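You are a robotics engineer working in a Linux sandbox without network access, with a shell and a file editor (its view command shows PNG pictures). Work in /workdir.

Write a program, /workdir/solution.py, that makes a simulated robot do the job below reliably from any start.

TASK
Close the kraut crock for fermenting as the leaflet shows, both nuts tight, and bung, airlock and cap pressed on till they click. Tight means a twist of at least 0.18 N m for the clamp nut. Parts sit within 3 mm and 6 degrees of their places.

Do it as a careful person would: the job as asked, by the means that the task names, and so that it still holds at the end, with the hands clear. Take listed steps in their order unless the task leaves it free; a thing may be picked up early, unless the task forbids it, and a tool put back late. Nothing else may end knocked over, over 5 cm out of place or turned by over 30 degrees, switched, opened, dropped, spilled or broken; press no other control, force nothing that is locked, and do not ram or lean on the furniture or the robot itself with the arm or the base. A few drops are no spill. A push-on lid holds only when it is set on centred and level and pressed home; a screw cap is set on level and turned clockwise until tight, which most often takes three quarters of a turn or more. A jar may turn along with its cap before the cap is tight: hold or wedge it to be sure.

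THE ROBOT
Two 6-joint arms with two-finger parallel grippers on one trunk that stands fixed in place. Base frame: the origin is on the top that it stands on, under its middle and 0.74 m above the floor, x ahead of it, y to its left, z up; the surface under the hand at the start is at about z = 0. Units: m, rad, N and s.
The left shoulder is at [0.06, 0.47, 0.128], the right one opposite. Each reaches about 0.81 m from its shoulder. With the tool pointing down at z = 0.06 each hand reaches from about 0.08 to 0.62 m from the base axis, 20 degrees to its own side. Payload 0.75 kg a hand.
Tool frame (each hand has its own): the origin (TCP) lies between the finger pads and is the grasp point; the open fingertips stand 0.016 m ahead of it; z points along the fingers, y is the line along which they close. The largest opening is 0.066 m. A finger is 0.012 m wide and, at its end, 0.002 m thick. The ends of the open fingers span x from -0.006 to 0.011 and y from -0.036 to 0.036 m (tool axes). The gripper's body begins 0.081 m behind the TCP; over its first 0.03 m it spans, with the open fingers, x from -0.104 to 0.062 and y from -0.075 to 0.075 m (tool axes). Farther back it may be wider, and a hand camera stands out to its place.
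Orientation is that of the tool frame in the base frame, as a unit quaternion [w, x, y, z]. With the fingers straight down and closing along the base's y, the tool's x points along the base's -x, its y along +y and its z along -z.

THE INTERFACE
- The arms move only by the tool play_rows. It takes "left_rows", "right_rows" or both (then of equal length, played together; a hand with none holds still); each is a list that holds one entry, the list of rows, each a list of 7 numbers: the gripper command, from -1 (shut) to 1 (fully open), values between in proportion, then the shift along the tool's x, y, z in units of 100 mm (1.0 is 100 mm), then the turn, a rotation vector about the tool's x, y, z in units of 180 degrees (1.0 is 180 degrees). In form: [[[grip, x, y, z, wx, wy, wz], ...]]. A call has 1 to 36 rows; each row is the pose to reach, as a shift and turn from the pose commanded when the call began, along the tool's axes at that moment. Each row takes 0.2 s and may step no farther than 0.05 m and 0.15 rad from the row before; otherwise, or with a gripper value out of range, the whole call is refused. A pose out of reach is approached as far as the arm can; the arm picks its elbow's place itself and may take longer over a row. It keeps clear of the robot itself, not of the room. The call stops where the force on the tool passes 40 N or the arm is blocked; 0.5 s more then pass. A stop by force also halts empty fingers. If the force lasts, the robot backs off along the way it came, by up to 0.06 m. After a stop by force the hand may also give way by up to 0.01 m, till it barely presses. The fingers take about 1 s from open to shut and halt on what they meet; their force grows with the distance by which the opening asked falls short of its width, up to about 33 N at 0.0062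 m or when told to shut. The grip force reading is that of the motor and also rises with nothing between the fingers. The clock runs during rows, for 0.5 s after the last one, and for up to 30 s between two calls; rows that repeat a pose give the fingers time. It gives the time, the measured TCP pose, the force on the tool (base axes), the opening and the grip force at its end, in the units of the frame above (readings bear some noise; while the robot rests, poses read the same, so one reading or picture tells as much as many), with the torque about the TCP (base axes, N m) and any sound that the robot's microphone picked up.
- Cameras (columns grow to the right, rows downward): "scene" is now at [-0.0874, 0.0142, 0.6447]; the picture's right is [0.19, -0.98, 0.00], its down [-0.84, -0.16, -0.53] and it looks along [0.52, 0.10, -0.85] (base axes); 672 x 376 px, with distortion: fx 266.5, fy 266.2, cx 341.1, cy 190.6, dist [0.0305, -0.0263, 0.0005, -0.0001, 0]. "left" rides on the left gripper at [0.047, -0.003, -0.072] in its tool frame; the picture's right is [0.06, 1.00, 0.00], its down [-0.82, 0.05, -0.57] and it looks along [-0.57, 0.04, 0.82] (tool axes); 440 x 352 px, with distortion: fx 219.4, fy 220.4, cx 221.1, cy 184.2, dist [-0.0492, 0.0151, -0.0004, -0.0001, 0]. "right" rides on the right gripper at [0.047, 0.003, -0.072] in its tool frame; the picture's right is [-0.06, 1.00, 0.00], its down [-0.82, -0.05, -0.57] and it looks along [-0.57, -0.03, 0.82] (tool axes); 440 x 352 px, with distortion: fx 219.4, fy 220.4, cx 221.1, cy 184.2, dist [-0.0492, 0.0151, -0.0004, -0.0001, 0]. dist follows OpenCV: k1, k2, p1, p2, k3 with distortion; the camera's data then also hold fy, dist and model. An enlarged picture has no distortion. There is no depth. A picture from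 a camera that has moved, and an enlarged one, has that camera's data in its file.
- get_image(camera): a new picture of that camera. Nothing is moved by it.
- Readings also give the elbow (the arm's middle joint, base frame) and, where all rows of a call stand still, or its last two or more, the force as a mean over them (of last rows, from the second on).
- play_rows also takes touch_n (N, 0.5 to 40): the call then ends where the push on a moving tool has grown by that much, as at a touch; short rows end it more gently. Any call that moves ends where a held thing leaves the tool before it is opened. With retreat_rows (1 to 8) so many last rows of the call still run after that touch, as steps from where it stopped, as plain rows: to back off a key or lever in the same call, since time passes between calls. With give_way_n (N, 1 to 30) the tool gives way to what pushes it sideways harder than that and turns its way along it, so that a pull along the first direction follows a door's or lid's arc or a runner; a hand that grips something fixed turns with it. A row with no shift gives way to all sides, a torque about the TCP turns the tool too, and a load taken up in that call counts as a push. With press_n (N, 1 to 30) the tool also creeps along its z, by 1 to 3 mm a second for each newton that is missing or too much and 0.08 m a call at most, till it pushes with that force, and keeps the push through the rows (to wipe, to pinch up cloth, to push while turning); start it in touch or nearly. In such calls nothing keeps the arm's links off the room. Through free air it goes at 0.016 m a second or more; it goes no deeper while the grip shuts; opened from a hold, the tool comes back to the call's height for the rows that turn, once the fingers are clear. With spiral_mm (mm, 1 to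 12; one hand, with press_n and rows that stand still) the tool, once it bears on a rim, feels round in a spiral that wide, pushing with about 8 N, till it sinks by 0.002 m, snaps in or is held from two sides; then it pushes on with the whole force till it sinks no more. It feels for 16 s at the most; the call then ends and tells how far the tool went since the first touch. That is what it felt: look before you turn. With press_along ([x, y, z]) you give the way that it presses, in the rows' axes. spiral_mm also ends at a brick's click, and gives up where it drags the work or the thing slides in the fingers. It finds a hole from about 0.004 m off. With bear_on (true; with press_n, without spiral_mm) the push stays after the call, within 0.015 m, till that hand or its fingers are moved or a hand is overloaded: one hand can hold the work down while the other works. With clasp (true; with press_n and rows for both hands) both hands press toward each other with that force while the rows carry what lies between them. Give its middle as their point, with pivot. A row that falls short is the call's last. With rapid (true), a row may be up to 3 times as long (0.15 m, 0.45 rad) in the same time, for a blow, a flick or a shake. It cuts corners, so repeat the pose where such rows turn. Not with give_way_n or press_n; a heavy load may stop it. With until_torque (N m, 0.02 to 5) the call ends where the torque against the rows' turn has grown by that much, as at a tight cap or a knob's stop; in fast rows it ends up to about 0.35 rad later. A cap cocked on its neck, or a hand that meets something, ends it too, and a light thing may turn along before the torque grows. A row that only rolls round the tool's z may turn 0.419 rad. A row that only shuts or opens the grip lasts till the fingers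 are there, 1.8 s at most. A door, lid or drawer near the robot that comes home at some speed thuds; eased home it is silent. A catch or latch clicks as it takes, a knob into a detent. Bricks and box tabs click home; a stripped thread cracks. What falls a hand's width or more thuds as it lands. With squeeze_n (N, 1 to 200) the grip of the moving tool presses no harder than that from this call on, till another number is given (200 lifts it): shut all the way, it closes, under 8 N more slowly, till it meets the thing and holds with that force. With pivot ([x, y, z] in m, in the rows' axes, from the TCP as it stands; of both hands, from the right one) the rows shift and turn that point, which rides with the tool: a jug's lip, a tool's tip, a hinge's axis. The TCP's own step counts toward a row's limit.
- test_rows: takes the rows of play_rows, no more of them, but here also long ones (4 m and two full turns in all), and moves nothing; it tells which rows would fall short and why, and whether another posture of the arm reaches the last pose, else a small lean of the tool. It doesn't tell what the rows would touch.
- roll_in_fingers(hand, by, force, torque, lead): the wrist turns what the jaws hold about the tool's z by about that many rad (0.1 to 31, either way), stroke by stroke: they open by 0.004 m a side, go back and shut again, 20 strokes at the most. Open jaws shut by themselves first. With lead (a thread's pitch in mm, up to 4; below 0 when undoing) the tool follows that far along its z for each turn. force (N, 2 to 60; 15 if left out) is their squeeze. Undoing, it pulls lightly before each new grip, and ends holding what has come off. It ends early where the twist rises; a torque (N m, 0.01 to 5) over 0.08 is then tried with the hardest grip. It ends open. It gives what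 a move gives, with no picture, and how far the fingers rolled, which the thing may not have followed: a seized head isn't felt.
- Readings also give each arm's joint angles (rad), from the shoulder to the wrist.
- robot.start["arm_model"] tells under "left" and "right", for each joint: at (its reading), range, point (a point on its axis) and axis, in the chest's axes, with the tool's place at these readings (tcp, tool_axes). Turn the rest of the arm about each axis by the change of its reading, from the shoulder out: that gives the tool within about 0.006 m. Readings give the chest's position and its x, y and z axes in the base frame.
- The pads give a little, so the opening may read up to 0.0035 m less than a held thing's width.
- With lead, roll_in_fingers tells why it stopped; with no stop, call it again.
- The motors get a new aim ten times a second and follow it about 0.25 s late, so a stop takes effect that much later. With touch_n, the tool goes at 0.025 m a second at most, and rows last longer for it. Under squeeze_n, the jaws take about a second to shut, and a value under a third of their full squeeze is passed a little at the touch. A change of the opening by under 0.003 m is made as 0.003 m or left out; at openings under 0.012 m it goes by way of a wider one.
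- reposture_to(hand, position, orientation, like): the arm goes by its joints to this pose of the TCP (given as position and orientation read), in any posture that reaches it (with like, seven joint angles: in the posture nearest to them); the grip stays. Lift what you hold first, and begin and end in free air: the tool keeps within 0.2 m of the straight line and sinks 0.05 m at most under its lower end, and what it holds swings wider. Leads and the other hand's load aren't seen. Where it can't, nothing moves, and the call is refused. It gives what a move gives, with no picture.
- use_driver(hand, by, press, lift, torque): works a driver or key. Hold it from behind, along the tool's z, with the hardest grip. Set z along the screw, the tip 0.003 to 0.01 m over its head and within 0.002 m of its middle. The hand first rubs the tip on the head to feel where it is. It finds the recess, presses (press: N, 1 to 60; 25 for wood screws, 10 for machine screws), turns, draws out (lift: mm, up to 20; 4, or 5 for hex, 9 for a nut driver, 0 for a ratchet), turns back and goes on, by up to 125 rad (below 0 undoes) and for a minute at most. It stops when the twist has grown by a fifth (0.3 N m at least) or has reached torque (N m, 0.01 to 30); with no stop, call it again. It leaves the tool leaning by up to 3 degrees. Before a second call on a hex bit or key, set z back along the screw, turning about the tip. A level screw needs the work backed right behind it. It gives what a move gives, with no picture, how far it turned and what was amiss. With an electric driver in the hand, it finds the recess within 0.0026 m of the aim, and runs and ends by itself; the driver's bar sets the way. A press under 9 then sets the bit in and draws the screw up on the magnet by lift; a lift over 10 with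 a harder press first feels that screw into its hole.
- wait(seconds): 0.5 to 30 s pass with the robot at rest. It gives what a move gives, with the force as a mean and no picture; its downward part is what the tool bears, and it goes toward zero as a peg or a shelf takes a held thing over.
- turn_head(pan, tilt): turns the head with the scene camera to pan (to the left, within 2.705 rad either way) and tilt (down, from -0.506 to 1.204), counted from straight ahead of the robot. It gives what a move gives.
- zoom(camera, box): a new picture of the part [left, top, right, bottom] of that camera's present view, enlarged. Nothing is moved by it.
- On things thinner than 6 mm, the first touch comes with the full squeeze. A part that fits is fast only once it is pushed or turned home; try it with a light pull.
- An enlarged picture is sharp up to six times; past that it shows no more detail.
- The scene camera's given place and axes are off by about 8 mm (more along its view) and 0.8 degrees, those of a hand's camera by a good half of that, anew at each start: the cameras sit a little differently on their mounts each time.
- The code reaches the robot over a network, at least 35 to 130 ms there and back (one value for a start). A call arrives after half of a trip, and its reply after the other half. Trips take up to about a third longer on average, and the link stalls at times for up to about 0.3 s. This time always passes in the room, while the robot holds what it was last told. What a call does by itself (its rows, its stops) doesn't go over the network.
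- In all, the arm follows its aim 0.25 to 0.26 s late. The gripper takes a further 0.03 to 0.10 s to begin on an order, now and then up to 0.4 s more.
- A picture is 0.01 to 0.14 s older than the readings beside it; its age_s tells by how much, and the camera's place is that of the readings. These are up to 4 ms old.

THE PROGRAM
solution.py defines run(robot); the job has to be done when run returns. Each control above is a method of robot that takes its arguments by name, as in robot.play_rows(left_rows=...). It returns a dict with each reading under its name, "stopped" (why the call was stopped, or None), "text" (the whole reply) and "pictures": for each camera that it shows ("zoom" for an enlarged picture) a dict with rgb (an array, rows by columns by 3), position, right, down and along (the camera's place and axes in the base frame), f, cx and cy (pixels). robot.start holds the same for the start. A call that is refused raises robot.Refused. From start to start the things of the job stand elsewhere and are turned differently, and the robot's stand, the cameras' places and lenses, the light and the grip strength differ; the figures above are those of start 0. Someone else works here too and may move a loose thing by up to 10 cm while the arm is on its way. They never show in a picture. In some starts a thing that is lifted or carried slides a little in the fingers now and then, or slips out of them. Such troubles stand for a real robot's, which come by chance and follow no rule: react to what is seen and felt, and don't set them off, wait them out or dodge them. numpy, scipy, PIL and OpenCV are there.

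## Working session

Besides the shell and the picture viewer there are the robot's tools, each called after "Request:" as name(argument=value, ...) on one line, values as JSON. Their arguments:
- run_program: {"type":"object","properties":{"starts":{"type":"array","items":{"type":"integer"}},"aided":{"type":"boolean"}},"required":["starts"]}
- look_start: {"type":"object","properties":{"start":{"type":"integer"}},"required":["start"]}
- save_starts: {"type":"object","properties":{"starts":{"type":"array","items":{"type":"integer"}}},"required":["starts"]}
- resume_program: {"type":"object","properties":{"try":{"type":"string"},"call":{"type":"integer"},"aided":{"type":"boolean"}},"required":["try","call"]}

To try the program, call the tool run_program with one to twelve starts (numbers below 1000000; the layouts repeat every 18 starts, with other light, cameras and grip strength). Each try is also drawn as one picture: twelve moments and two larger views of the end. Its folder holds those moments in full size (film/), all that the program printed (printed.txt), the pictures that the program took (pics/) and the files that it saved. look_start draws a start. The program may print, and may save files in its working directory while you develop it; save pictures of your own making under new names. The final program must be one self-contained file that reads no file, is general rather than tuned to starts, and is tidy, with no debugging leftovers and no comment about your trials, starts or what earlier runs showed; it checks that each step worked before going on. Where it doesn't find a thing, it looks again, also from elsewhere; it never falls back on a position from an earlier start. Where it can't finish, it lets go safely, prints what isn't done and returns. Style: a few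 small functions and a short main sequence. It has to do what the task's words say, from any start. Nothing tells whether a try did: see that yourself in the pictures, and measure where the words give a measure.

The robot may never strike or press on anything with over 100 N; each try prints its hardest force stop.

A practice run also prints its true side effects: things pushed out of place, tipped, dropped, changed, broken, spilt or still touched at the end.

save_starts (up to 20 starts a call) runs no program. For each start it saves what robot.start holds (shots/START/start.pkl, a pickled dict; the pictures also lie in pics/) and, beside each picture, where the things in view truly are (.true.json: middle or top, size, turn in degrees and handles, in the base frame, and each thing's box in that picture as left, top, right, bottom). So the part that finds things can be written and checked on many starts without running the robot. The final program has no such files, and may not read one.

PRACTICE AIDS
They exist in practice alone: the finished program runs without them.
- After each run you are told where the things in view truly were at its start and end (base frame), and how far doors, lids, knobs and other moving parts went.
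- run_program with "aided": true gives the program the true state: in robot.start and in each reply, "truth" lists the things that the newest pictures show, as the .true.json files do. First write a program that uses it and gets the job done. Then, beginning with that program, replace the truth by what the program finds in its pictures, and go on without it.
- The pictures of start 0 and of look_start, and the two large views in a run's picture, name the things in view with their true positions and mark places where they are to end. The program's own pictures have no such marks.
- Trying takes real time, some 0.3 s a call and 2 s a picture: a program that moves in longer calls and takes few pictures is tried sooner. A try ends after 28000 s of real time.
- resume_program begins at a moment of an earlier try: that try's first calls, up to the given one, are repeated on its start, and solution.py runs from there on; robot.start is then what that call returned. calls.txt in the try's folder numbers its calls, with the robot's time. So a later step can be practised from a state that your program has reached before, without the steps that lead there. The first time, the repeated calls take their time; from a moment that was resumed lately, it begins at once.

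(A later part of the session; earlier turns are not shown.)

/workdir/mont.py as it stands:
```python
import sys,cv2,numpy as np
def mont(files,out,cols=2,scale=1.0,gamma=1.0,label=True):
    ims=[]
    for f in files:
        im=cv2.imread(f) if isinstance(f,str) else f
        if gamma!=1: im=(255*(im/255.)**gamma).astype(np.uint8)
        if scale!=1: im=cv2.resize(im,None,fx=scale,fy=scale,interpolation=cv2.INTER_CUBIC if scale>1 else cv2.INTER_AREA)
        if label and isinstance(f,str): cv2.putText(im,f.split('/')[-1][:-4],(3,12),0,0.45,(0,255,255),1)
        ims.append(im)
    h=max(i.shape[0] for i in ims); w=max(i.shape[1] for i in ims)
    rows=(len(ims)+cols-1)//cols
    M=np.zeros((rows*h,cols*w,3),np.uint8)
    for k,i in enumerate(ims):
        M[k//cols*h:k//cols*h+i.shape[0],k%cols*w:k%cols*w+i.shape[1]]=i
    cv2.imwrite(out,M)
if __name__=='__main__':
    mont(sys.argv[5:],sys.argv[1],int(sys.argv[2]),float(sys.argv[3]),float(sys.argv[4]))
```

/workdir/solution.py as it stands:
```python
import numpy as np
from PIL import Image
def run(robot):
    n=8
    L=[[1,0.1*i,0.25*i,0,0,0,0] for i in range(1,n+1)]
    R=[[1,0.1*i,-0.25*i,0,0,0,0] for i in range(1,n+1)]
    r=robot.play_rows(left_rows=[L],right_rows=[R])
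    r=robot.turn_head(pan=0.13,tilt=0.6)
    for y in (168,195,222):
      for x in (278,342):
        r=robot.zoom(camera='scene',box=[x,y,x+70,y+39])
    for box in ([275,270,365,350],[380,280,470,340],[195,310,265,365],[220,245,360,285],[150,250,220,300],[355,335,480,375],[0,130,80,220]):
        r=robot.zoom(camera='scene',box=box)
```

View /workdir/tmp/a.png

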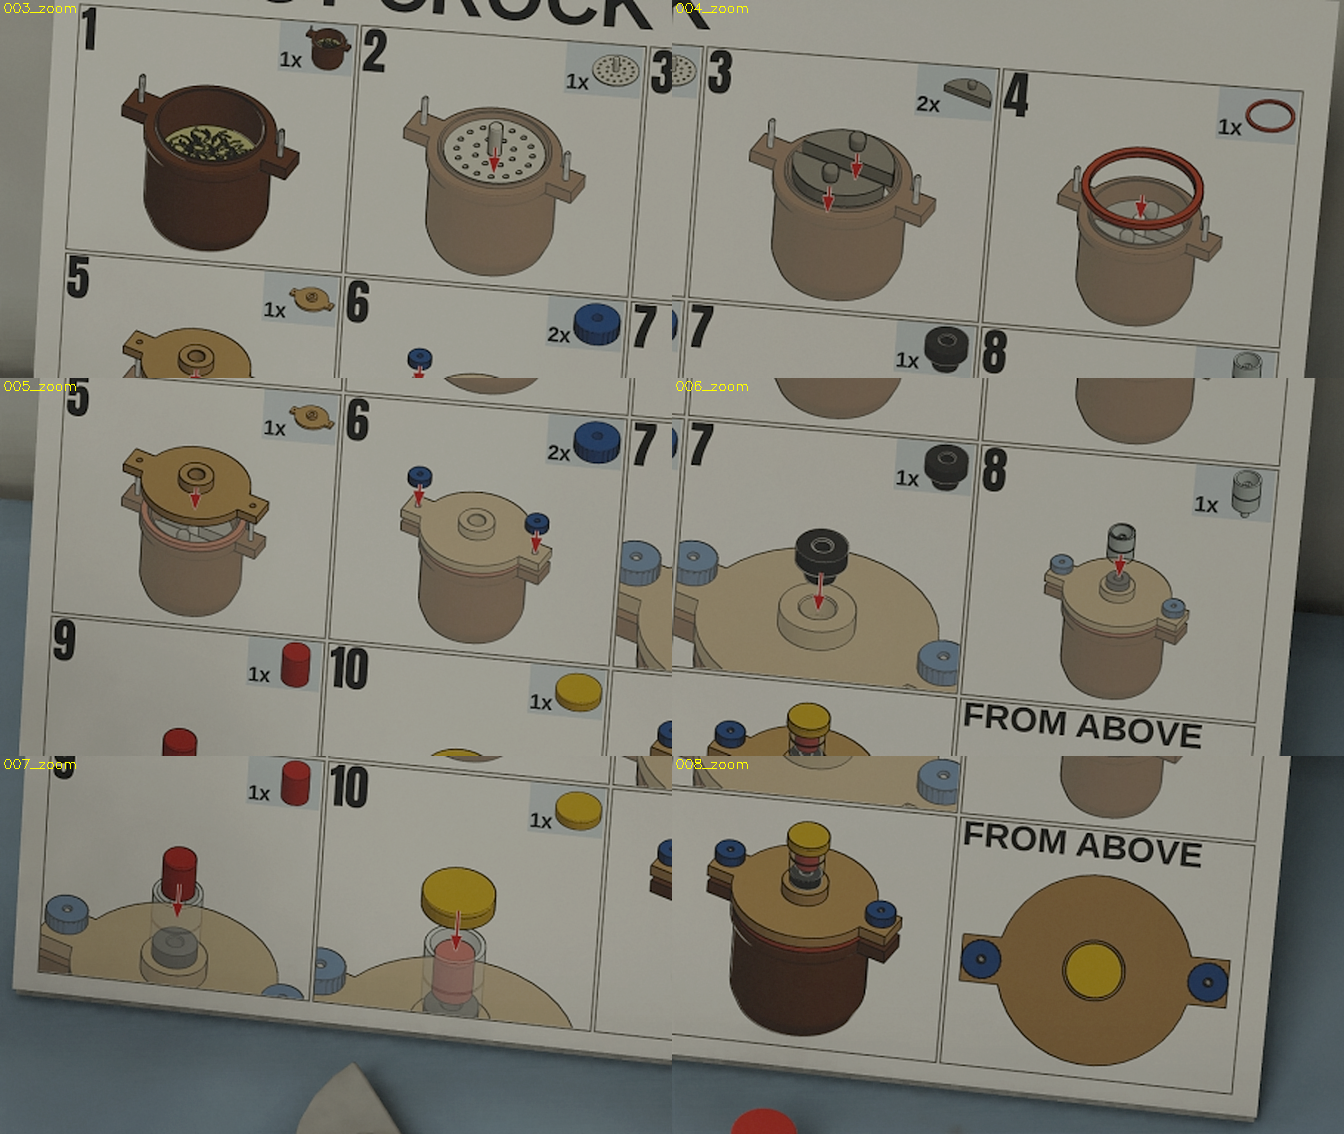

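View /workdir/tmp/b.png

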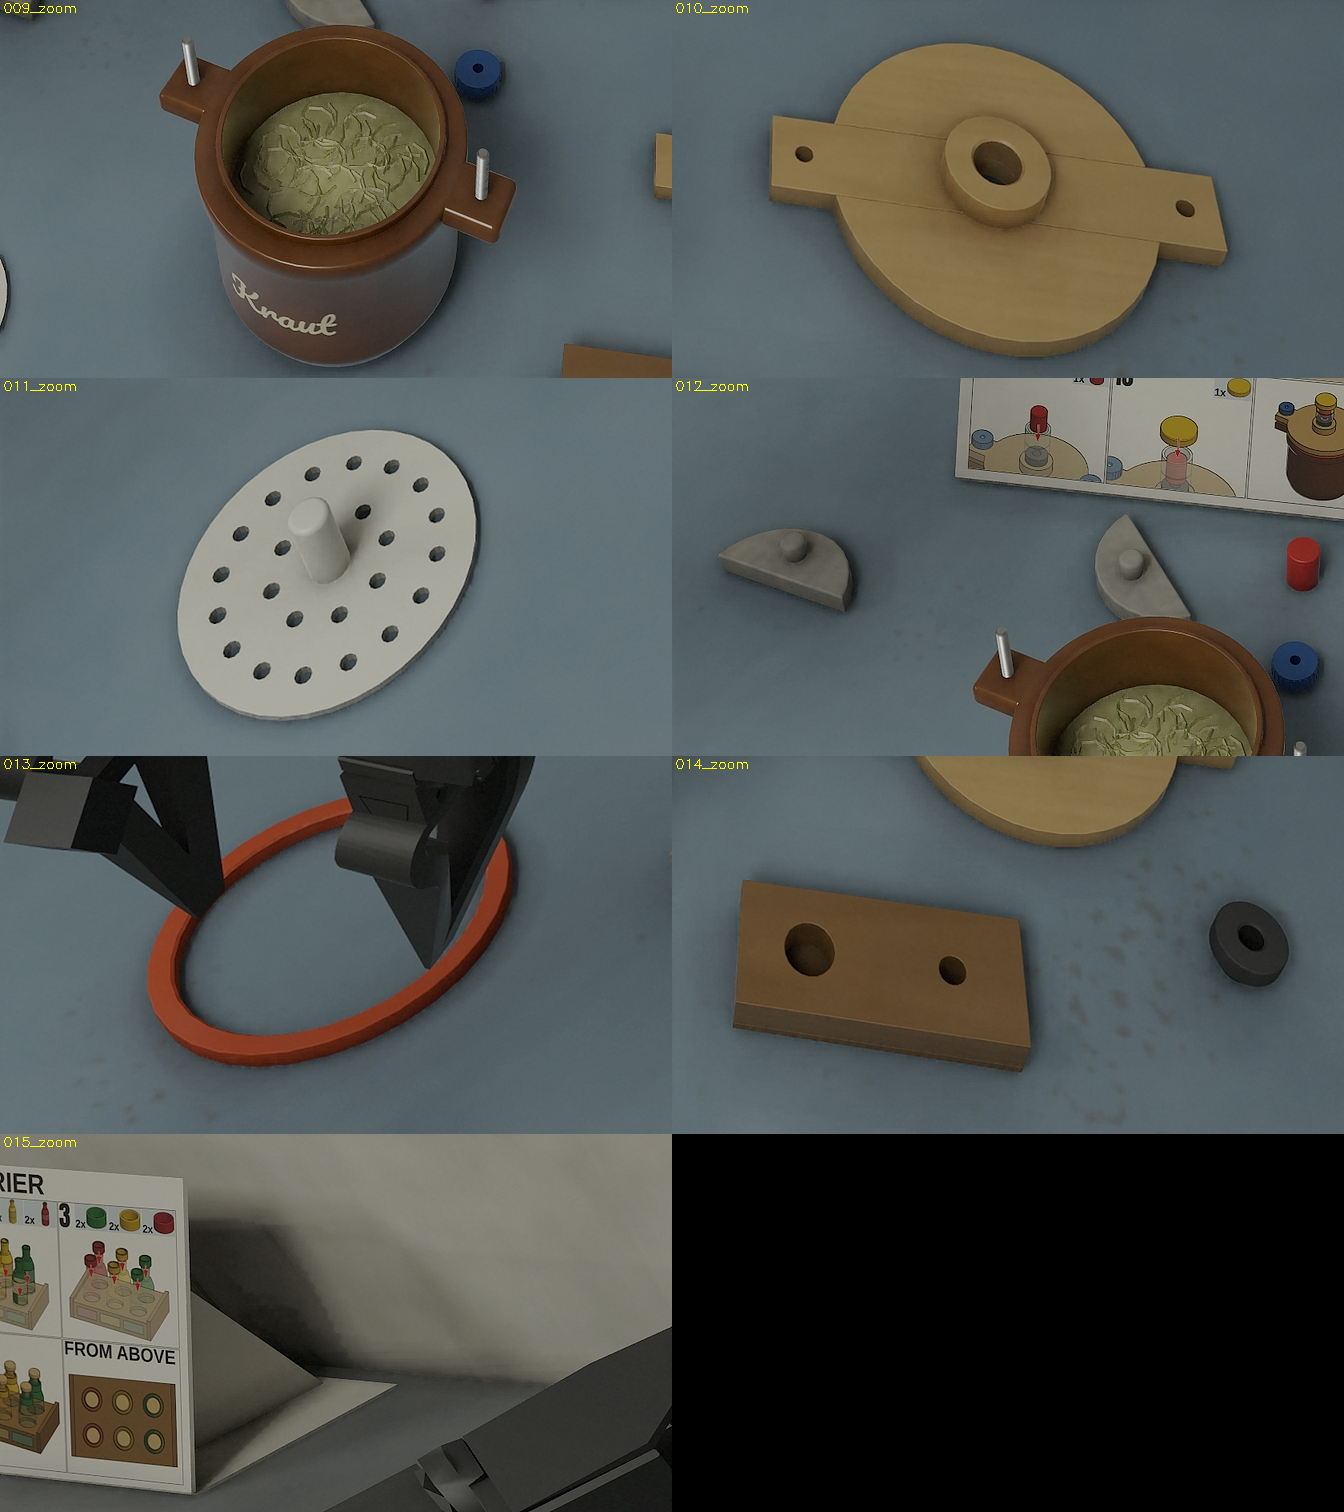

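```bash
cd /workdir; python3 mont.py tmp/a.png 3 0.85 0.8 $(for s in 1 2 3 4 5 6 7 8 9 10 11 12 13 14 15 16 17; do echo shots/$s/pics/000_scene.png; done); python3 - <<'E'
import json,collections,pickle
S=collections.defaultdict(set)
for s in range(18):
    t=json.load(open(f'shots/{s}/pics/000_scene.true.json'))['things']
    for x in t: S[x['name']].add((tuple(x['size']),tuple(x['foot_top_z']),x['tilt']))
    d=pickle.load(open(f'shots/{s}/start.pkl','rb'))
    p=d['pictures']
    print(s,d['left_position'],d['right_position'],d['head pan, tilt'],p['scene']['position'],p['scene']['f'],p['left']['f'],p['right']['f'],d['arm_model']['left']['point'][1])
for k,v in S.items(): print(k,v)
E
```

```text
0 [0.3129, 0.1664, 0.2542] [0.3448, -0.0813, 0.2535] [0.192, 1.018] [-0.0874  0.0142  0.6447] 266.5 219.4 219.4 [0.06, 0.47, 0.0]
1 [0.2769, 0.2213, 0.308] [0.287, -0.0411, 0.2539] [0.424, 0.983] [-0.0902  0.0316  0.6473] 298.4 219.4 219.4 [0.06, 0.47, 0.0]
2 [0.2612, 0.1272, 0.2996] [0.3243, -0.1422, 0.2546] [0.003, 1.073] [-9.000e-02  3.000e-04  6.407e-01] 266.3 219.4 219.4 [0.06, 0.47, 0.0]
3 [0.3339, 0.1195, 0.255] [0.3087, -0.1736, 0.2764] [0.058, 1.042] [-0.0878  0.0042  0.6428] 288.3 219.4 219.4 [0.06, 0.47, 0.0]
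4 [0.3134, 0.1648, 0.2554] [0.3361, -0.1117, 0.2544] [0.14, 1.033] [-0.0878  0.0102  0.6435] 283.3 219.4 219.4 [0.06, 0.47, 0.0]
5 [0.3967, 0.4706, 0.2892] [0.2795, -0.2183, 0.294] [-0.077, 0.997] [-0.0846 -0.0058  0.6462] 305.8 219.4 219.4 [0.06, 0.47, 0.0]
6 [0.347, 0.2345, 0.2558] [0.2743, -0.0956, 0.2806] [0.072, 0.855] [-0.0754  0.0061  0.6576] 288.9 219.4 219.4 [0.06, 0.47, 0.0]
7 [0.2986, 0.1911, 0.2552] [0.34, -0.099, 0.2542] [0.23, 0.991] [-0.086   0.0173  0.6467] 272.0 219.4 219.4 [0.06, 0.47, 0.0]
8 [0.3502, 0.0567, 0.2532] [0.2925, -0.2007, 0.3011] [0.014, 0.998] [-0.0845  0.0011  0.6462] 303.2 219.4 219.4 [0.06, 0.47, 0.0]
9 [0.35, 0.2298, 0.2546] [0.344, -0.0851, 0.2525] [0.077, 1.03] [-0.0871  0.0056  0.6437] 269.7 219.4 219.4 [0.06, 0.47, 0.0]
10 [0.304, 0.1816, 0.2562] [0.3438, -0.0868, 0.2542] [0.126, 1.021] [-0.0867  0.0092  0.6444] 321.0 219.4 219.4 [0.06, 0.47, 0.0]
11 [0.2794, 0.2182, 0.3014] [0.3438, -0.0866, 0.2532] [0.106, 1.04] [-0.088   0.0076  0.643 ] 304.7 219.4 219.4 [0.06, 0.47, 0.0]
12 [0.3766, 0.2956, 0.2562] [0.3431, -0.0884, 0.2539] [0.51, 0.937] [-0.0905  0.0387  0.6508] 278.9 219.4 219.4 [0.06, 0.47, 0.0]
13 [0.3504, 0.2296, 0.2548] [0.3303, -0.1292, 0.2752] [-0.042, 0.984] [-0.0836 -0.0033  0.6471] 266.3 219.4 219.4 [0.06, 0.47, 0.0]
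14 [0.282, 0.0702, 0.2945] [0.3417, -0.2417, 0.2556] [0.138, 1.068] [-0.0904  0.0096  0.641 ] 272.9 219.4 219.4 [0.06, 0.47, 0.0]
15 [0.3235, 0.1455, 0.2543] [0.3185, -0.1556, 0.2761] [-0.023, 1.03] [-0.0868 -0.0017  0.6438] 281.0 219.4 219.4 [0.06, 0.47, 0.0]
16 [0.3487, 0.0639, 0.2543] [0.2952, -0.2969, 0.3494] [-0.003, 1.112] [-9.31e-02 -2.00e-04  6.38e-01] 289.5 219.4 219.4 [0.06, 0.47, 0.0]
17 [0.3127, 0.1674, 0.2543] [0.3963, -0.471, 0.2494] [0.065, 0.972] [-0.0829  0.0049  0.648 ] 272.2 219.4 219.4 [0.06, 0.47, 0.0]
kraut crock {((0.188, 0.133, 0.149), (0.0, 0.149), 0)}
pressing grid {((0.102, 0.102, 0.038), (0.0, 0.038), 0)}
weight stone {((0.098, 0.041, 0.031), (0.0, 0.031), 0)}
rubber seal {((0.132, 0.132, 0.008), (0.0, 0.008), 0)}
crock lid {((0.188, 0.138, 0.026), (0.0, 0.026), 0)}
airlock bell {((0.022, 0.022, 0.029), (0.0, 0.029), 0)}
clamp nut {((0.028, 0.028, 0.015), (0.0, 0.015), 0)}
rubber bung {((0.03, 0.03, 0.023), (0.0, 0.023), 0)}
airlock cup {((0.033, 0.033, 0.059), (0.0, 0.033), 90)}
dust cap {((0.04, 0.04, 0.011), (0.0, 0.011), 0)}
airlock holder {((0.12, 0.05, 0.024), (0.0, 0.024), 0)}
kraut crock leaflet {((0.42, 0.193, 0.265), (0.0, 0.265), 0)}
```

View /workdir/tmp/a.png

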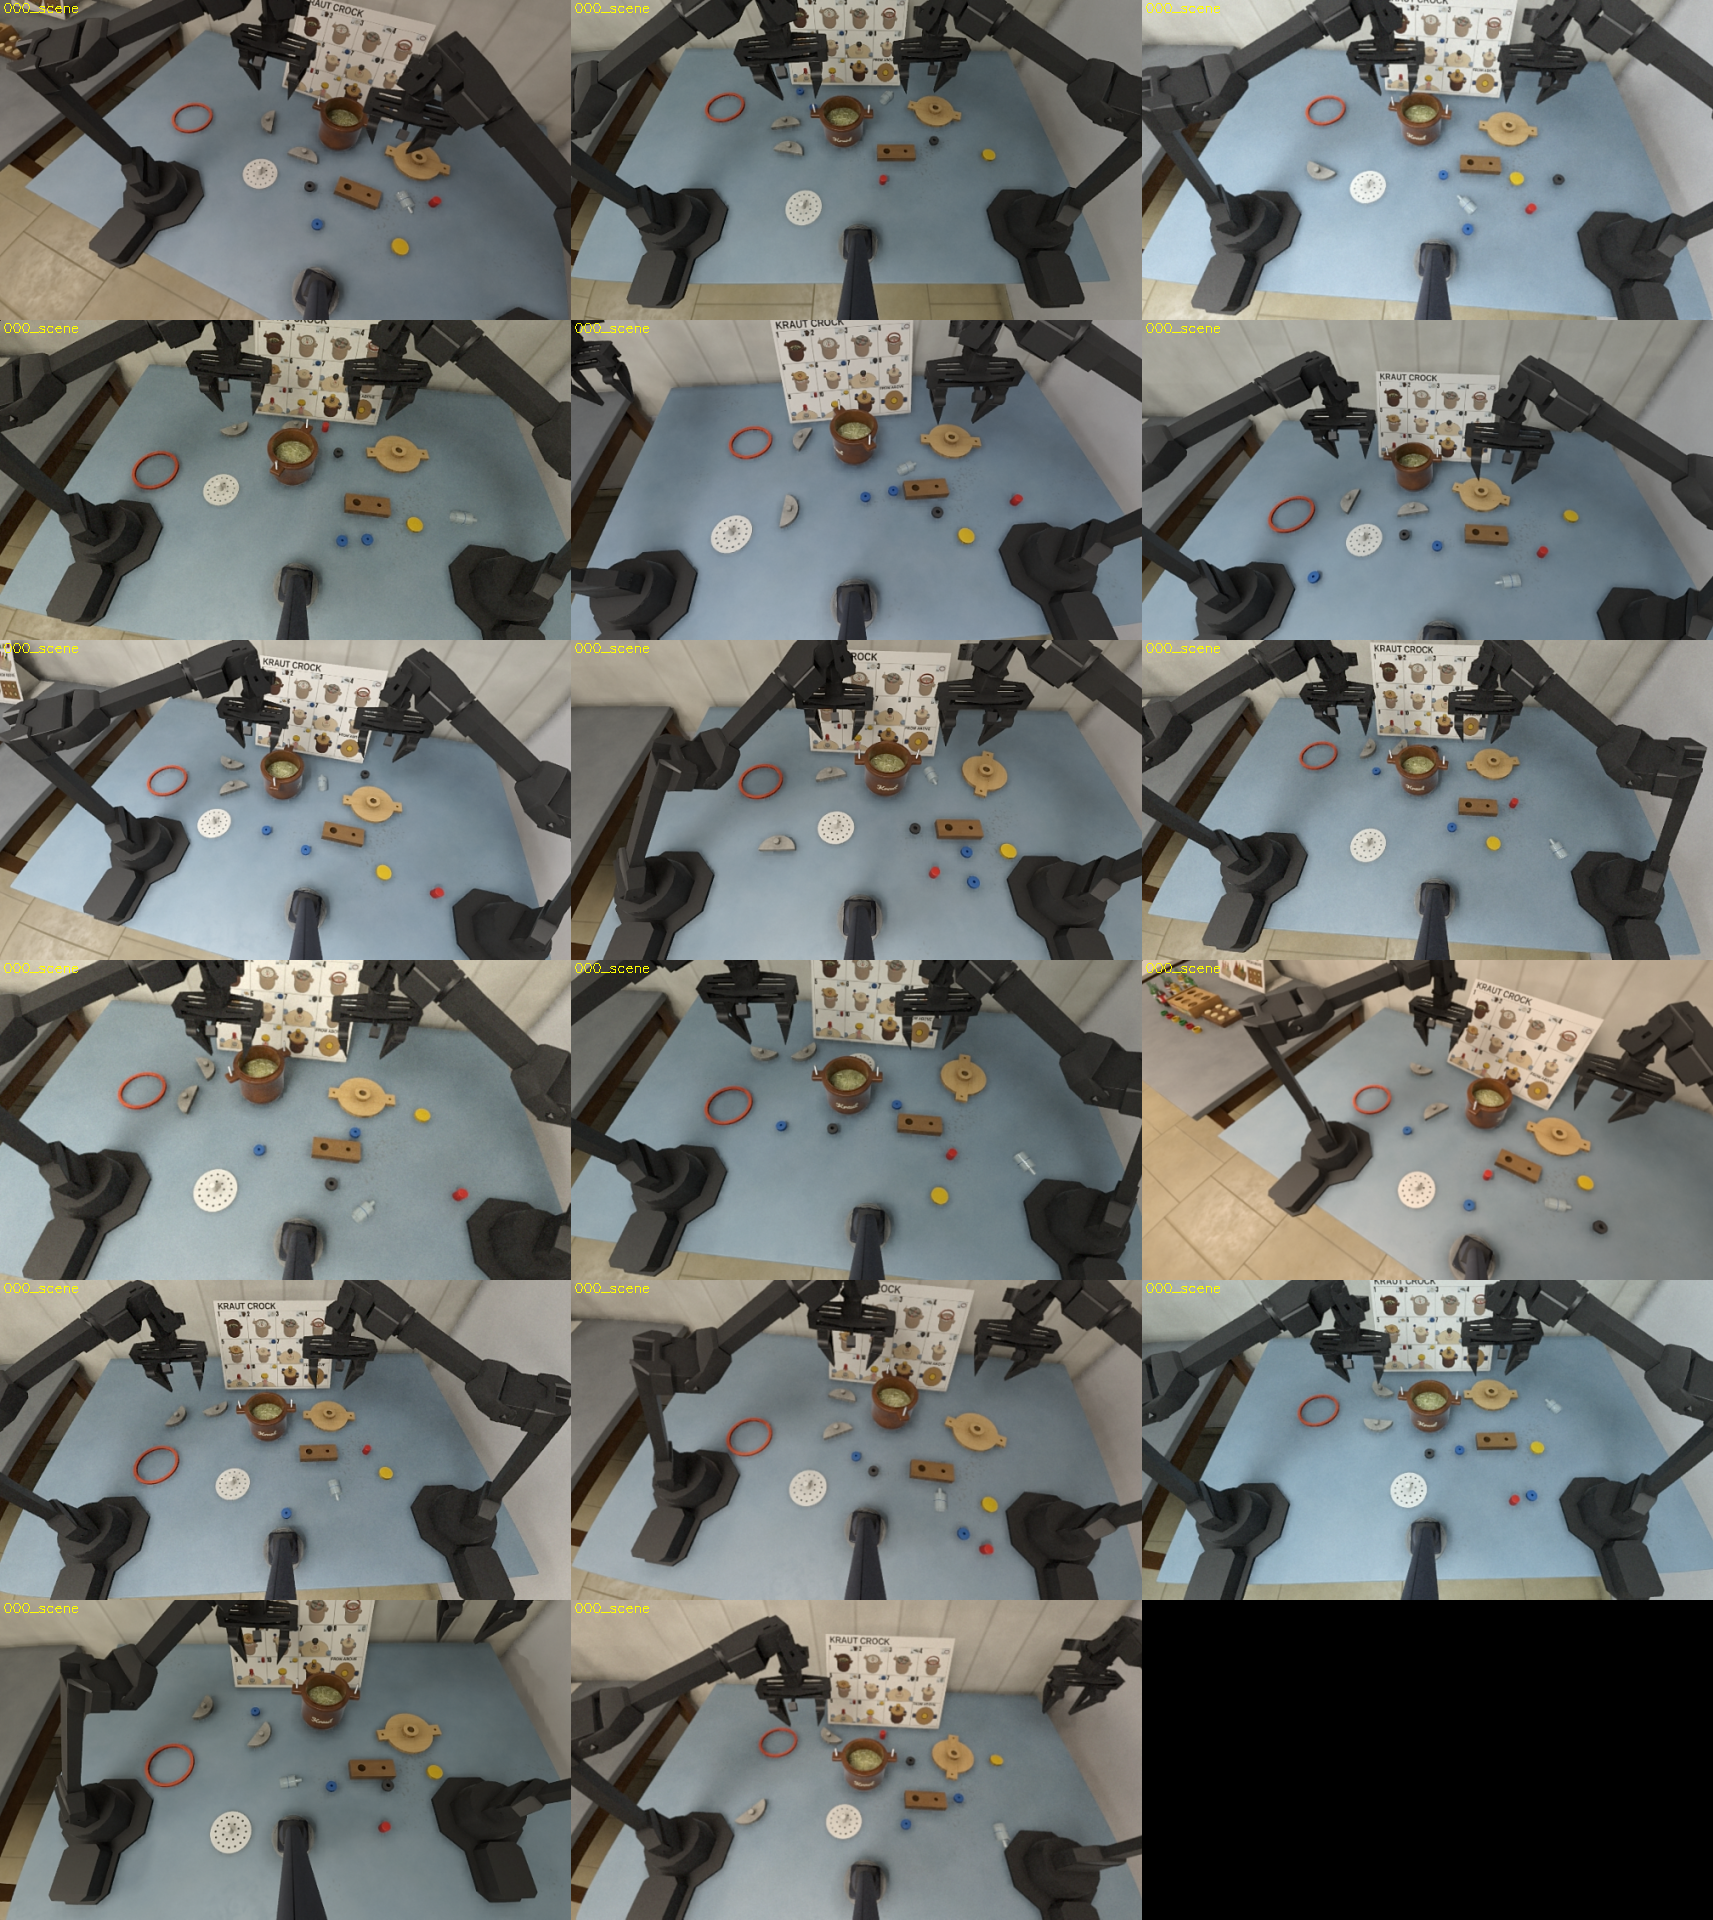

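```bash
cd /workdir; mkdir -p dev; cat > dev/base0.py <<'E'
import numpy as np, pickle, time, os
from scipy.spatial.transform import Rotation as Rot
DOWN=np.diag([-1.,1,-1])
def rz(a): return Rot.from_rotvec([0,0,a]).as_matrix()
def rv(v): return Rot.from_rotvec(v).as_matrix()
class Arm:
    def __init__(s,robot,side,st):
        s.robot,s.side,s.st=robot,side,st; s.grip=1
    def pose(s):
        r=s.st['r']; q=r[s.side+'_orientation']
        return np.array(r[s.side+'_position']),Rot.from_quat([*q[1:],q[0]]).as_matrix()
    def shift(s,dp,dR=np.eye(3),step=0.04,hold=0,**kw):
        p,R=s.pose()
        d=R.T@dp; w=R.T@Rot.from_matrix(dR).as_rotvec()
        n=max(1,int(np.ceil(max(np.linalg.norm(d)/step,np.linalg.norm(w)/0.14))))
        rows=[[s.grip,*(d*10*k/n),*(w/np.pi*k/n)] for k in range(1,n+1)]
        rows+=rows[-1:]*hold
        r=s.robot.play_rows(**{s.side+'_rows':[[[float(x) for x in q] for q in rows]]},**kw); s.st['r']=r
        return r
    def go(s,p,R,it=1,**kw):
        for i in range(it):
            p0,R0=s.pose()
            r=s.shift(np.array(p)-p0,R@R0.T,**kw)
        return r
    def err(s,p,R):
        p0,R0=s.pose()
        return np.round((p0-p)*1000,1),np.round(np.degrees(Rot.from_matrix(R0@R.T).as_rotvec()),2)
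E
cat dev/base0.py > solution.py; cat >> solution.py <<'E'
def run(robot):
    print(os.getcwd(), os.path.exists('/workdir/mont.py'))
    st={'r':robot.start}; L=Arm(robot,'left',st); R=Arm(robot,'right',st)
    log=[]
    def pic(cam,box=None):
        t=time.time()
        r=robot.get_image(camera=cam) if box is None else robot.zoom(camera=cam,box=box)
        p=list(r['pictures'].values())[0]
        log.append(dict(cam=cam,pic=p,read={k:v for k,v in st['r'].items() if k not in('pictures',)},truth=r.get('truth')))
        print('pic',time.time()-t,p['rgb'].shape,p['f'],list(r.keys()))
    R.go([0.25,-0.35,0.25],DOWN)
    for p,yaw in (([0.34,0.114,0.25],0),([0.34,0.114,0.20],0),([0.299,0.16,0.20],np.pi/2),([0.26,0.114,0.20],np.pi*0.95),([0.299,0.07,0.20],-np.pi/2),([0.34,0.114,0.20],0)):
        p=np.array(p); Rr=rz(yaw)@DOWN
        if yaw<0: L.go(p,DOWN)
        for i in range(4):
            t=time.time()
            r=L.go(p,Rr); print(i,L.err(p,Rr),r['left_force'],r['stopped'],r['left_joint angles'],round(time.time()-t,2))
        pic('left'); pic('left',[0,0,440,352]); pic('left',[110,60,330,236])
    pickle.dump(log,open('log.pkl','wb'))
E
```

```text
(no output)
```

Request:
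run_program(starts=[0], aided=true)

```text
start 0: the program ran to its end; ended at 35 s after 44 calls; force stops 0; side effects: none; picture: runs/004_start0/film.png
truly, at the start (base frame, m): kraut crock middle [0.299, 0.114, 0.075], turned -105.0 degrees; pressing grid middle [0.235, 0.333, 0.019], turned 171.0 degrees; weight stone middle [0.457, 0.386, 0.016], turned -103.0 degrees; weight stone middle [0.472, 0.165, 0.016], turned 37.0 degrees; rubber seal middle [0.405, 0.564, 0.004], turned 166.0 degrees; crock lid middle [0.376, -0.151, 0.013], turned -91.0 degrees; airlock bell middle [0.497, 0.054, 0.015], turned -60.0 degrees; clamp nut middle [0.069, 0.177, 0.008], turned -13.0 degrees; clamp nut middle [0.422, 0.051, 0.008], turned 4.0 degrees; rubber bung middle [0.267, -0.229, 0.012], turned -174.0 degrees; airlock cup middle [0.155, 0.061, 0.017], turned -36.0 degrees; dust cap middle [0.149, -0.288, 0.006], turned -39.0 degrees; airlock holder middle [0.235, -0.07, 0.012], turned -90.0 degrees; kraut crock leaflet middle [0.644, 0.1, 0.133], turned -90.0 degrees
truly, at the end (base frame, m): kraut crock middle [0.299, 0.114, 0.075], turned -105.0 degrees; pressing grid middle [0.235, 0.333, 0.019], turned 171.0 degrees; weight stone middle [0.457, 0.386, 0.016], turned -103.0 degrees; weight stone middle [0.472, 0.165, 0.016], turned 37.0 degrees; rubber seal middle [0.405, 0.564, 0.004], turned 166.0 degrees; crock lid middle [0.376, -0.151, 0.013], turned -91.0 degrees; airlock bell middle [0.497, 0.054, 0.015], turned -60.0 degrees; clamp nut middle [0.069, 0.177, 0.008], turned -13.0 degrees; clamp nut middle [0.422, 0.051, 0.008], turned 4.0 degrees; rubber bung middle [0.267, -0.229, 0.012], turned -174.0 degrees; airlock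 cup middle [0.155, 0.061, 0.017], turned -36.0 degrees; dust cap middle [0.149, -0.288, 0.006], turned -39.0 degrees; airlock holder middle [0.235, -0.07, 0.012], turned -90.0 degrees; kraut crock leaflet middle [0.644, 0.1, 0.133], turned -90.0 degrees
3.0, -8.1] None [0.967, 0.106, 0.0, 1.51, 0.002, 1.513, 3.056] 0.24
2 (array([22.9, 32.2,  6.6]), array([ -0.75,  -0.42, -51.  ])) [-7.2, 8.8, -4.2] None [0.963, 0.106, 0.0, 1.51, 0.009, 1.513, 3.056] 0.35
3 (array([24.1, 32.6,  7. ]), array([ -0.75,  -0.42, -50.9 ])) [-8.2, 11.7, -6.2] None [0.962, 0.106, 0.0, 1.508, 0.009, 1.513, 3.056] 0.23
pic 0.3151133060455322 (352, 440, 3) 219.4 ['stopped', 'text', 'taken', 'truth', 'pictures']
pic 0.24497652053833008 (351, 440, 3) 210.5 ['stopped', 'text', '0.96 times; it has an f, cx and cy of its own', 'truth', 'pictures']
pic 0.23677992820739746 (351, 440, 3) 428.5 ['stopped', 'text', '1.95 times; it has an f, cx and cy of its own', 'truth', 'pictures']
0 (array([ 1.2, -2.3, -1.8]), array([ 0.16, -0.32, -0.08])) [4.7, -5.2, 4.7] None [1.035, 0.387, 0.0, 1.134, -0.007, 1.62, -0.539] 0.85
1 (array([ 0.1, -1.8, -3.3]), array([ 0.16,  0.  , -0.4 ])) [6.1, -12.8, 5.9] None [1.035, 0.387, 0.0, 1.14, -0.003, 1.62, -0.543] 0.21
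2 (array([-0.5, -1.1, -3.2]), array([ 0.4 ,  0.08, -0.4 ])) [8.1, -15.0, 5.6] None [1.035, 0.387, 0.0, 1.14, -0.003, 1.623, -0.543] 0.22
3 (array([-0.6,  0.4, -5.2]), array([ 0.73,  0.41, -0.16])) [11.2, -19.4, 5.8] None [1.033, 0.387, 0.0, 1.147, -0.002, 1.623, -0.541] 0.23
pic 0.46936941146850586 (352, 440, 3) 219.4 ['stopped', 'text', 'taken', 'truth', 'pictures']
pic 0.26622509956359863 (351, 440, 3) 210.5 ['stopped', 'text', '0.96 times; it has an f, cx and cy of its own', 'truth', 'pictures']
pic 0.2617771625518799 (351, 440, 3) 428.5 ['stopped', 'text', '1.95 times; it has an f, cx and cy of its own', 'truth', 'pictures']
0 (array([ 0.4,  0.4, -0.7]), array([-0.34,  0.57, -0.46])) [14.2, -19.9, 6.8] None [0.897, 0.33, 0.0, 1.22, 0.012, 1.595, 0.89] 0.74
1 (array([0.5, 1.5, 0.3]), array([0. , 0. , 0.8])) [14.6, -18.2, 7.0] None [0.901, 0.325, 0.0, 1.222, 0.0, 1.593, 0.913] 0.24
2 (array([0.1, 1.3, 0.7]), array([ 0.  , -0.11,  0.46])) [-0.5, 1.1, -5.2] None [0.902, 0.325, 0.0, 1.223, 0.0, 1.593, 0.911] 0.22
3 (array([-0.4,  0.7,  0.9]), array([ 0.  , -0.11, -0.11])) [-1.5, 3.4, -5.7] None [0.904, 0.325, 0.0, 1.223, 0.0, 1.595, 0.901] 0.23
pic 0.4396343231201172 (352, 440, 3) 219.4 ['stopped', 'text', 'taken', 'truth', 'pictures']
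pic 0.2471306324005127 (351, 440, 3) 210.5 ['stopped', 'text', '0.96 times; it has an f, cx and cy of its own', 'truth', 'pictures']
pic 0.2948160171508789 (351, 440, 3) 428.5 ['stopped', 'text', '1.95 times; it has an f, cx and cy of its own', 'truth', 'pictures']
```

```bash
cd /workdir; d=$(ls -d runs/*|tail -1); ls $d; cut -c1-220 $d/printed.txt | grep -v '^pic' ; grep '^pic' $d/printed.txt | head -3;  python3 mont.py tmp/a.png 3 1 0.8 $(ls $d/pics/*.png | tail -18 | head -12)
```

```text
calls.txt
film
film.png
log.pkl
pics
printed.txt
solution.py
/workdir/runs/004_start0 True
0 (array([-1.5,  3.4,  2.5]), array([-0.23,  0.  , -0.11])) [-13.2, 16.7, -11.5] None [0.901, 0.335, 0.0, 1.031, 0.003, 1.772, 0.901] 0.26
1 (array([ 0.5, -1.3,  0.8]), array([-0.23,  0.  , -0.11])) [-13.7, 18.0, -12.9] None [0.904, 0.356, 0.0, 1.007, 0.003, 1.777, 0.902] 0.21
2 (array([ 0.8, -1.3,  0.8]), array([-0.11, -0.11,  0.23])) [-5.1, 7.5, -3.5] None [0.904, 0.356, 0.0, 1.007, 0.002, 1.777, 0.909] 0.21
3 (array([ 0.5, -0.9, -0.6]), array([0.11, 0.  , 0.23])) [6.2, -7.4, 8.6] None [0.906, 0.356, 0.0, 1.011, -0.002, 1.775, 0.909] 0.22
0 (array([  1. ,  -1.2, -10.4]), array([1.49, 1.03, 0.  ])) [11.9, -15.6, 6.9] None [0.906, 0.358, 0.0, 1.21, -0.003, 1.606, 0.906] 0.28
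1 (array([ 0.6, -0.5, -3.9]), array([ 0.11, -0.23,  0.  ])) [14.0, -18.6, 6.9] None [0.906, 0.33, 0.0, 1.229, -0.003, 1.583, 0.904] 0.23
2 (array([-0.4,  0.4, -2.1]), array([ 0.11, -0.23,  0.  ])) [6.6, -9.0, -2.7] None [0.906, 0.325, 0.0, 1.23, -0.003, 1.585, 0.904] 0.22
3 (array([-2.1,  1.1, -1.4]), array([0.11, 0.57, 0.  ])) [-1.9, 1.9, -9.9] None [0.902, 0.325, 0.0, 1.229, 0.009, 1.595, 0.902] 0.21
0 (array([ 2.9, -0.6,  5.9]), array([-0.32, -0.49, -0.4 ])) [12.4, -14.6, 5.9] None [0.911, 0.108, 0.0, 1.51, -0.003, 1.513, 2.475] 0.84
1 (array([0. , 0.4, 0.8]), array([-0.32, -0.16,  0.08])) [11.1, -14.0, 5.5] None [0.913, 0.105, 0.0, 1.532, 0.002, 1.497, 2.484] 0.36
2 (array([-0.5,  0. ,  0.8]), array([-0.41, -0.24,  0.16])) [5.6, -6.1, -0.4] None [0.915, 0.103, 0.0, 1.534, 0.0, 1.496, 2.487] 0.23
3 (array([-1.9,  1.5,  0.8]), array([0.  , 0.16, 0.16])) [-2.0, 3.9, -6.2] None [0.915, 0.103, 0.0, 1.534, 0.002, 1.506, 2.487] 0.22
0 (array([22.8, 32.5,  6.7]), array([ -0.41,  -0.68, -51.41])) [-7.9, 12.2, -5.9] None [0.967, 0.103, 0.0, 1.513, 0.0, 1.51, 3.054] 0.43
1 (array([22.6, 32.3,  6.6]), array([ -0.39,  -0.44, -51.26])) [-8.6, 13.0, -8.1] None [0.967, 0.106, 0.0, 1.51, 0.002, 1.513, 3.056] 0.24
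2 (array([22.9, 32.2,  6.6]), array([ -0.75,  -0.42, -51.  ])) [-7.2, 8.8, -4.2] None [0.963, 0.106, 0.0, 1.51, 0.009, 1.513, 3.056] 0.35
3 (array([24.1, 32.6,  7. ]), array([ -0.75,  -0.42, -50.9 ])) [-8.2, 11.7, -6.2] None [0.962, 0.106, 0.0, 1.508, 0.009, 1.513, 3.056] 0.23
0 (array([ 1.2, -2.3, -1.8]), array([ 0.16, -0.32, -0.08])) [4.7, -5.2, 4.7] None [1.035, 0.387, 0.0, 1.134, -0.007, 1.62, -0.539] 0.85
1 (array([ 0.1, -1.8, -3.3]), array([ 0.16,  0.  , -0.4 ])) [6.1, -12.8, 5.9] None [1.035, 0.387, 0.0, 1.14, -0.003, 1.62, -0.543] 0.21
2 (array([-0.5, -1.1, -3.2]), array([ 0.4 ,  0.08, -0.4 ])) [8.1, -15.0, 5.6] None [1.035, 0.387, 0.0, 1.14, -0.003, 1.623, -0.543] 0.22
3 (array([-0.6,  0.4, -5.2]), array([ 0.73,  0.41, -0.16])) [11.2, -19.4, 5.8] None [1.033, 0.387, 0.0, 1.147, -0.002, 1.623, -0.541] 0.23
0 (array([ 0.4,  0.4, -0.7]), array([-0.34,  0.57, -0.46])) [14.2, -19.9, 6.8] None [0.897, 0.33, 0.0, 1.22, 0.012, 1.595, 0.89] 0.74
1 (array([0.5, 1.5, 0.3]), array([0. , 0. , 0.8])) [14.6, -18.2, 7.0] None [0.901, 0.325, 0.0, 1.222, 0.0, 1.593, 0.913] 0.24
2 (array([0.1, 1.3, 0.7]), array([ 0.  , -0.11,  0.46])) [-0.5, 1.1, -5.2] None [0.902, 0.325, 0.0, 1.223, 0.0, 1.593, 0.911] 0.22
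3 (array([-0.4,  0.7,  0.9]), array([ 0.  , -0.11, -0.11])) [-1.5, 3.4, -5.7] None [0.904, 0.325, 0.0, 1.223, 0.0, 1.595, 0.901] 0.23
pic 0.4424161911010742 (352, 440, 3) 219.4 ['stopped', 'text', 'taken', 'truth', 'pictures']
pic 0.2254788875579834 (351, 440, 3) 210.5 ['stopped', 'text', '0.96 times; it has an f, cx and cy of its own', 'truth', 'pictures']
pic 0.21829724311828613 (351, 440, 3) 428.5 ['stopped', 'text', '1.95 times; it has an f, cx and cy of its own', 'truth', 'pictures']
```

View /workdir/tmp/a.png

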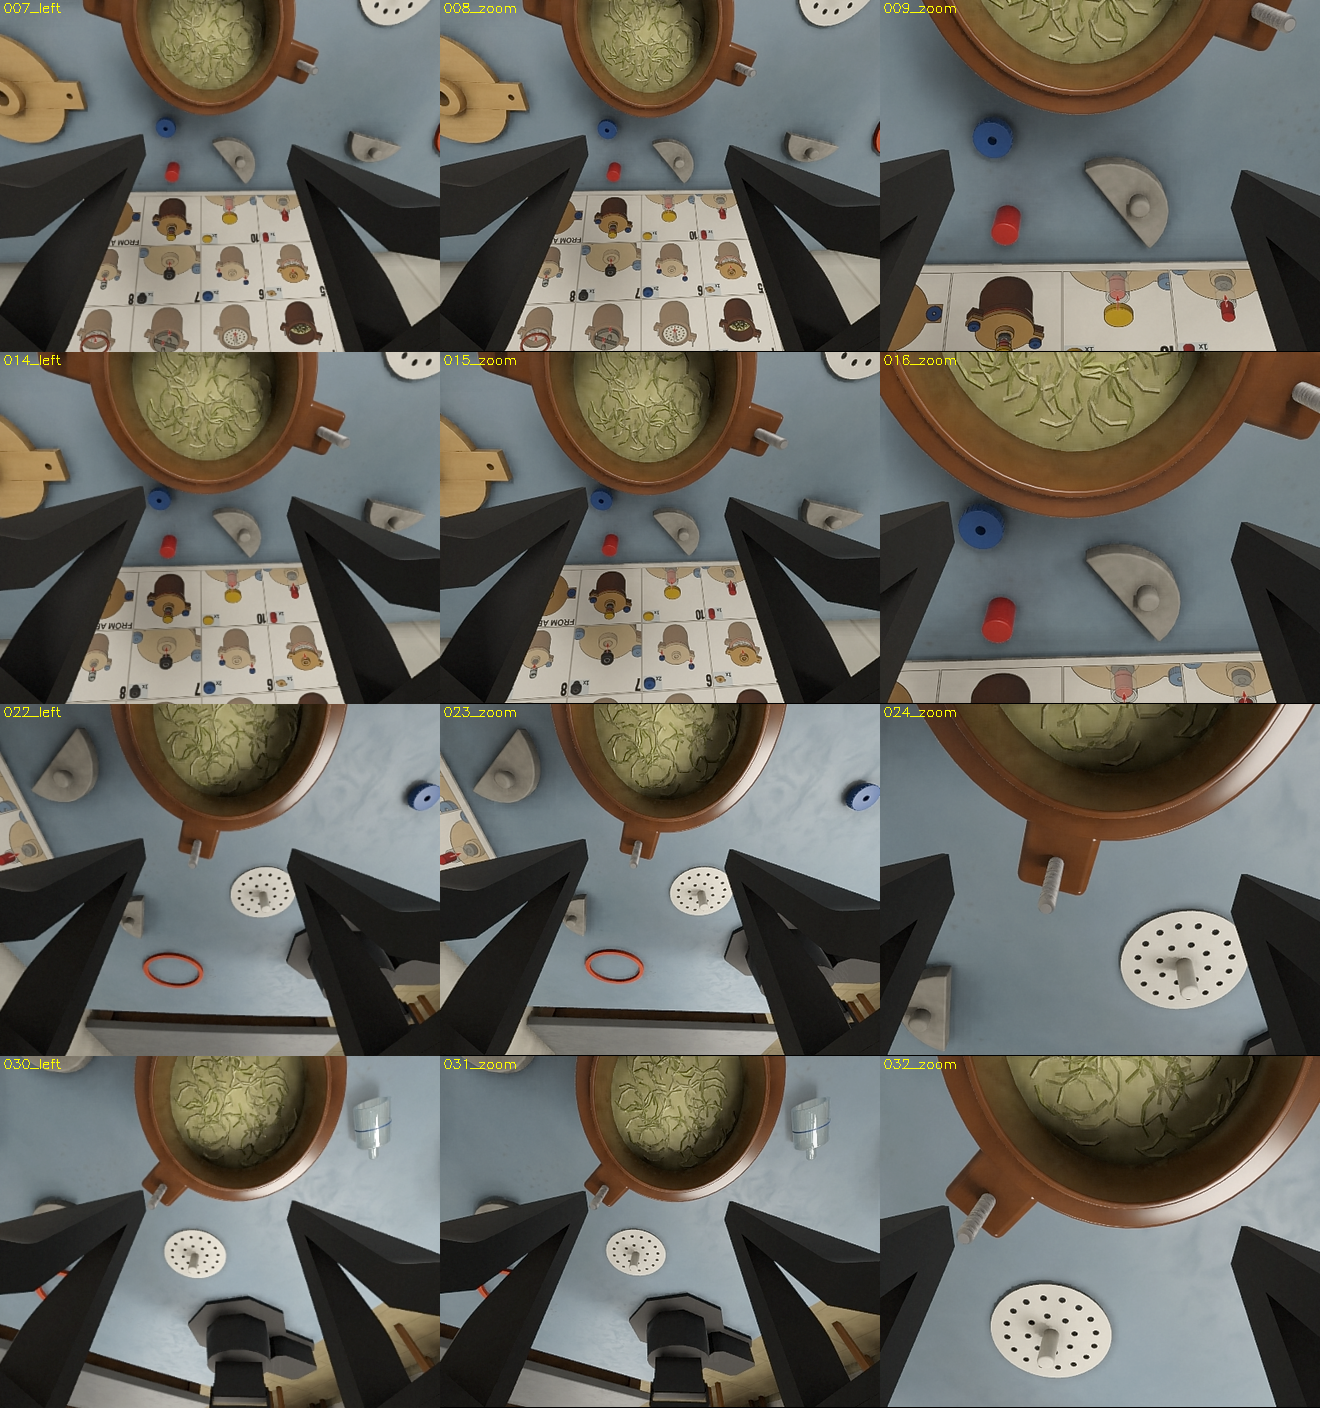

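```bash
cd /workdir; cat dev/base0.py > solution.py; cat >> solution.py <<'E'
def run(robot):
    st={'r':robot.start}; L=Arm(robot,'left',st); R=Arm(robot,'right',st)
    log=[]
    T={}
    for c in robot.start['truth'] if isinstance(robot.start['truth'],list) else sum([v['things'] if isinstance(v,dict) else v for v in robot.start['truth'].values()],[]):
        n=c['name'].split()[-1]
        if n in T and T[n]['centre']!=c['centre']: n+='2'
        T[n]=c
    def pic(cam,box=None,tag=''):
        r=robot.get_image(camera=cam) if box is None else robot.zoom(camera=cam,box=[float(b) for b in box])
        p=list(r['pictures'].values())[0]
        log.append(dict(cam=cam,pic=p,tag=tag,read={k:v for k,v in st['r'].items() if k not in('pictures',)},truth=r.get('truth')))
        return p,r.get('truth')
    def box_of(tr,c):
        tr=tr if isinstance(tr,list) else sum([v['things'] if isinstance(v,dict) else v for v in tr.values()],[])
        for t in tr:
            if t['name']==c['name'] and np.allclose(t['centre'],c['centre'],atol=.003): return t.get('box')
    def zoomat(cam,n,tr):
        b=box_of(tr,T[n])
        if b is None: return
        W,H=(672,376) if cam=='scene' else (440,352)
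        w=max((b[2]-b[0])*1.2,(b[3]-b[1])*1.2*W/H,W/6); h=w*H/W
        w=min(w,W);h=min(h,H)
        x=np.clip((b[0]+b[2]-w)/2,0,W-w);y=np.clip((b[1]+b[3]-h)/2,0,H-h)
        pic(cam,[x,y,x+w,y+h],n)
    R.go([0.35,-0.5,0.3],DOWN); L.go([0.25,0.65,0.3],DOWN)
    robot.turn_head(pan=0.1,tilt=1.0)
    p,tr=pic('scene')
    print(str(tr)[:300])
    for n in T: 
        if n!='leaflet': zoomat('scene',n,tr)
    for arm,names,park in ((L,['crock','grid','stone','seal','nut'],[0.25,0.65,0.3]),(R,['lid','bung','cup','cap','holder','bell'],[0.35,-0.5,0.3])):
        for n in names:
            c=np.array(T[n]['centre']); top=T[n]['foot_top_z'][1]
            base=np.array([0.06,0.47 if arm is L else -0.47]); az=np.arctan2(*(c[:2]-base)[::-1])
            for yaw,tilt,d in ((az,0.5,0.05),(az+0.8,0,0.03),(az-0.7,-0.35,0.03)):
                d+= T[n]['size'][0]*0.35
                Rr=rz(yaw)@rv([0,tilt,0])@DOWN
                p=np.array([c[0],c[1],top])+d*(Rr@np.array([0.57,0,-0.82]))
                p[2]=max(p[2],top+0.035)
                up=arm.pose()[0].copy(); up[2]=0.24
                if np.linalg.norm(up[:2]-p[:2])>0.15:
                    arm.go(up,arm.pose()[1]); arm.go([p[0],p[1],max(0.24,p[2])],Rr)
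                arm.go(p,Rr,it=2); st['r']=robot.wait(seconds=1)
                _,tr=pic(arm.side,tag=n); zoomat(arm.side,n,tr)
        up=arm.pose()[0].copy(); up[2]=0.26;arm.go(up,arm.pose()[1]); arm.go(park,DOWN)
    pickle.dump(log,open('log.pkl','wb'))
E
```

```text
(no output)
```

Request:
run_program(starts=[0], aided=true)

```text
start 0: the program ran to its end; ended at 193 s after 160 calls; force stops 0; side effects: none; picture: runs/005_start0/film.png
truly, at the start (base frame, m): kraut crock middle [0.299, 0.114, 0.075], turned -105.0 degrees; pressing grid middle [0.235, 0.333, 0.019], turned 171.0 degrees; weight stone middle [0.457, 0.386, 0.016], turned -103.0 degrees; weight stone middle [0.472, 0.165, 0.016], turned 37.0 degrees; rubber seal middle [0.405, 0.564, 0.004], turned 166.0 degrees; crock lid middle [0.376, -0.151, 0.013], turned -91.0 degrees; airlock bell middle [0.497, 0.054, 0.015], turned -60.0 degrees; clamp nut middle [0.069, 0.177, 0.008], turned -13.0 degrees; clamp nut middle [0.422, 0.051, 0.008], turned 4.0 degrees; rubber bung middle [0.267, -0.229, 0.012], turned -174.0 degrees; airlock cup middle [0.155, 0.061, 0.017], turned -36.0 degrees; dust cap middle [0.149, -0.288, 0.006], turned -39.0 degrees; airlock holder middle [0.235, -0.07, 0.012], turned -90.0 degrees; kraut crock leaflet middle [0.644, 0.1, 0.133], turned -90.0 degrees
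truly, at the end (base frame, m): kraut crock middle [0.301, 0.111, 0.075], turned -109.0 degrees; pressing grid middle [0.235, 0.333, 0.019], turned 171.0 degrees; weight stone middle [0.457, 0.386, 0.016], turned -103.0 degrees; weight stone middle [0.472, 0.165, 0.016], turned 37.0 degrees; rubber seal middle [0.405, 0.564, 0.004], turned 166.0 degrees; crock lid middle [0.376, -0.151, 0.013], turned -91.0 degrees; airlock bell middle [0.497, 0.054, 0.015], turned -60.0 degrees; clamp nut middle [0.069, 0.177, 0.008], turned -13.0 degrees; clamp nut middle [0.422, 0.051, 0.008], turned 4.0 degrees; rubber bung middle [0.267, -0.229, 0.012], turned -174.0 degrees; airlock cup middle [0.155, 0.061, 0.017], turned -36.0 degrees; dust cap middle [0.149, -0.288, 0.006], turned -39.0 degrees
[{'name': 'kraut crock', 'centre': [0.299, 0.114, 0.075], 'size': [0.188, 0.133, 0.149], 'yaw': -105.0, 'tilt': 0, 'foot_top_z': [0.0, 0.149]}, {'name': 'pressing grid', 'centre': [0.235, 0.333, 0.019], 'size': [0.102, 0.102, 0.038], 'yaw': 171.0, 'tilt': 0, 'foot_top_z': [0.0, 0.038]}, {'name': 'we
```

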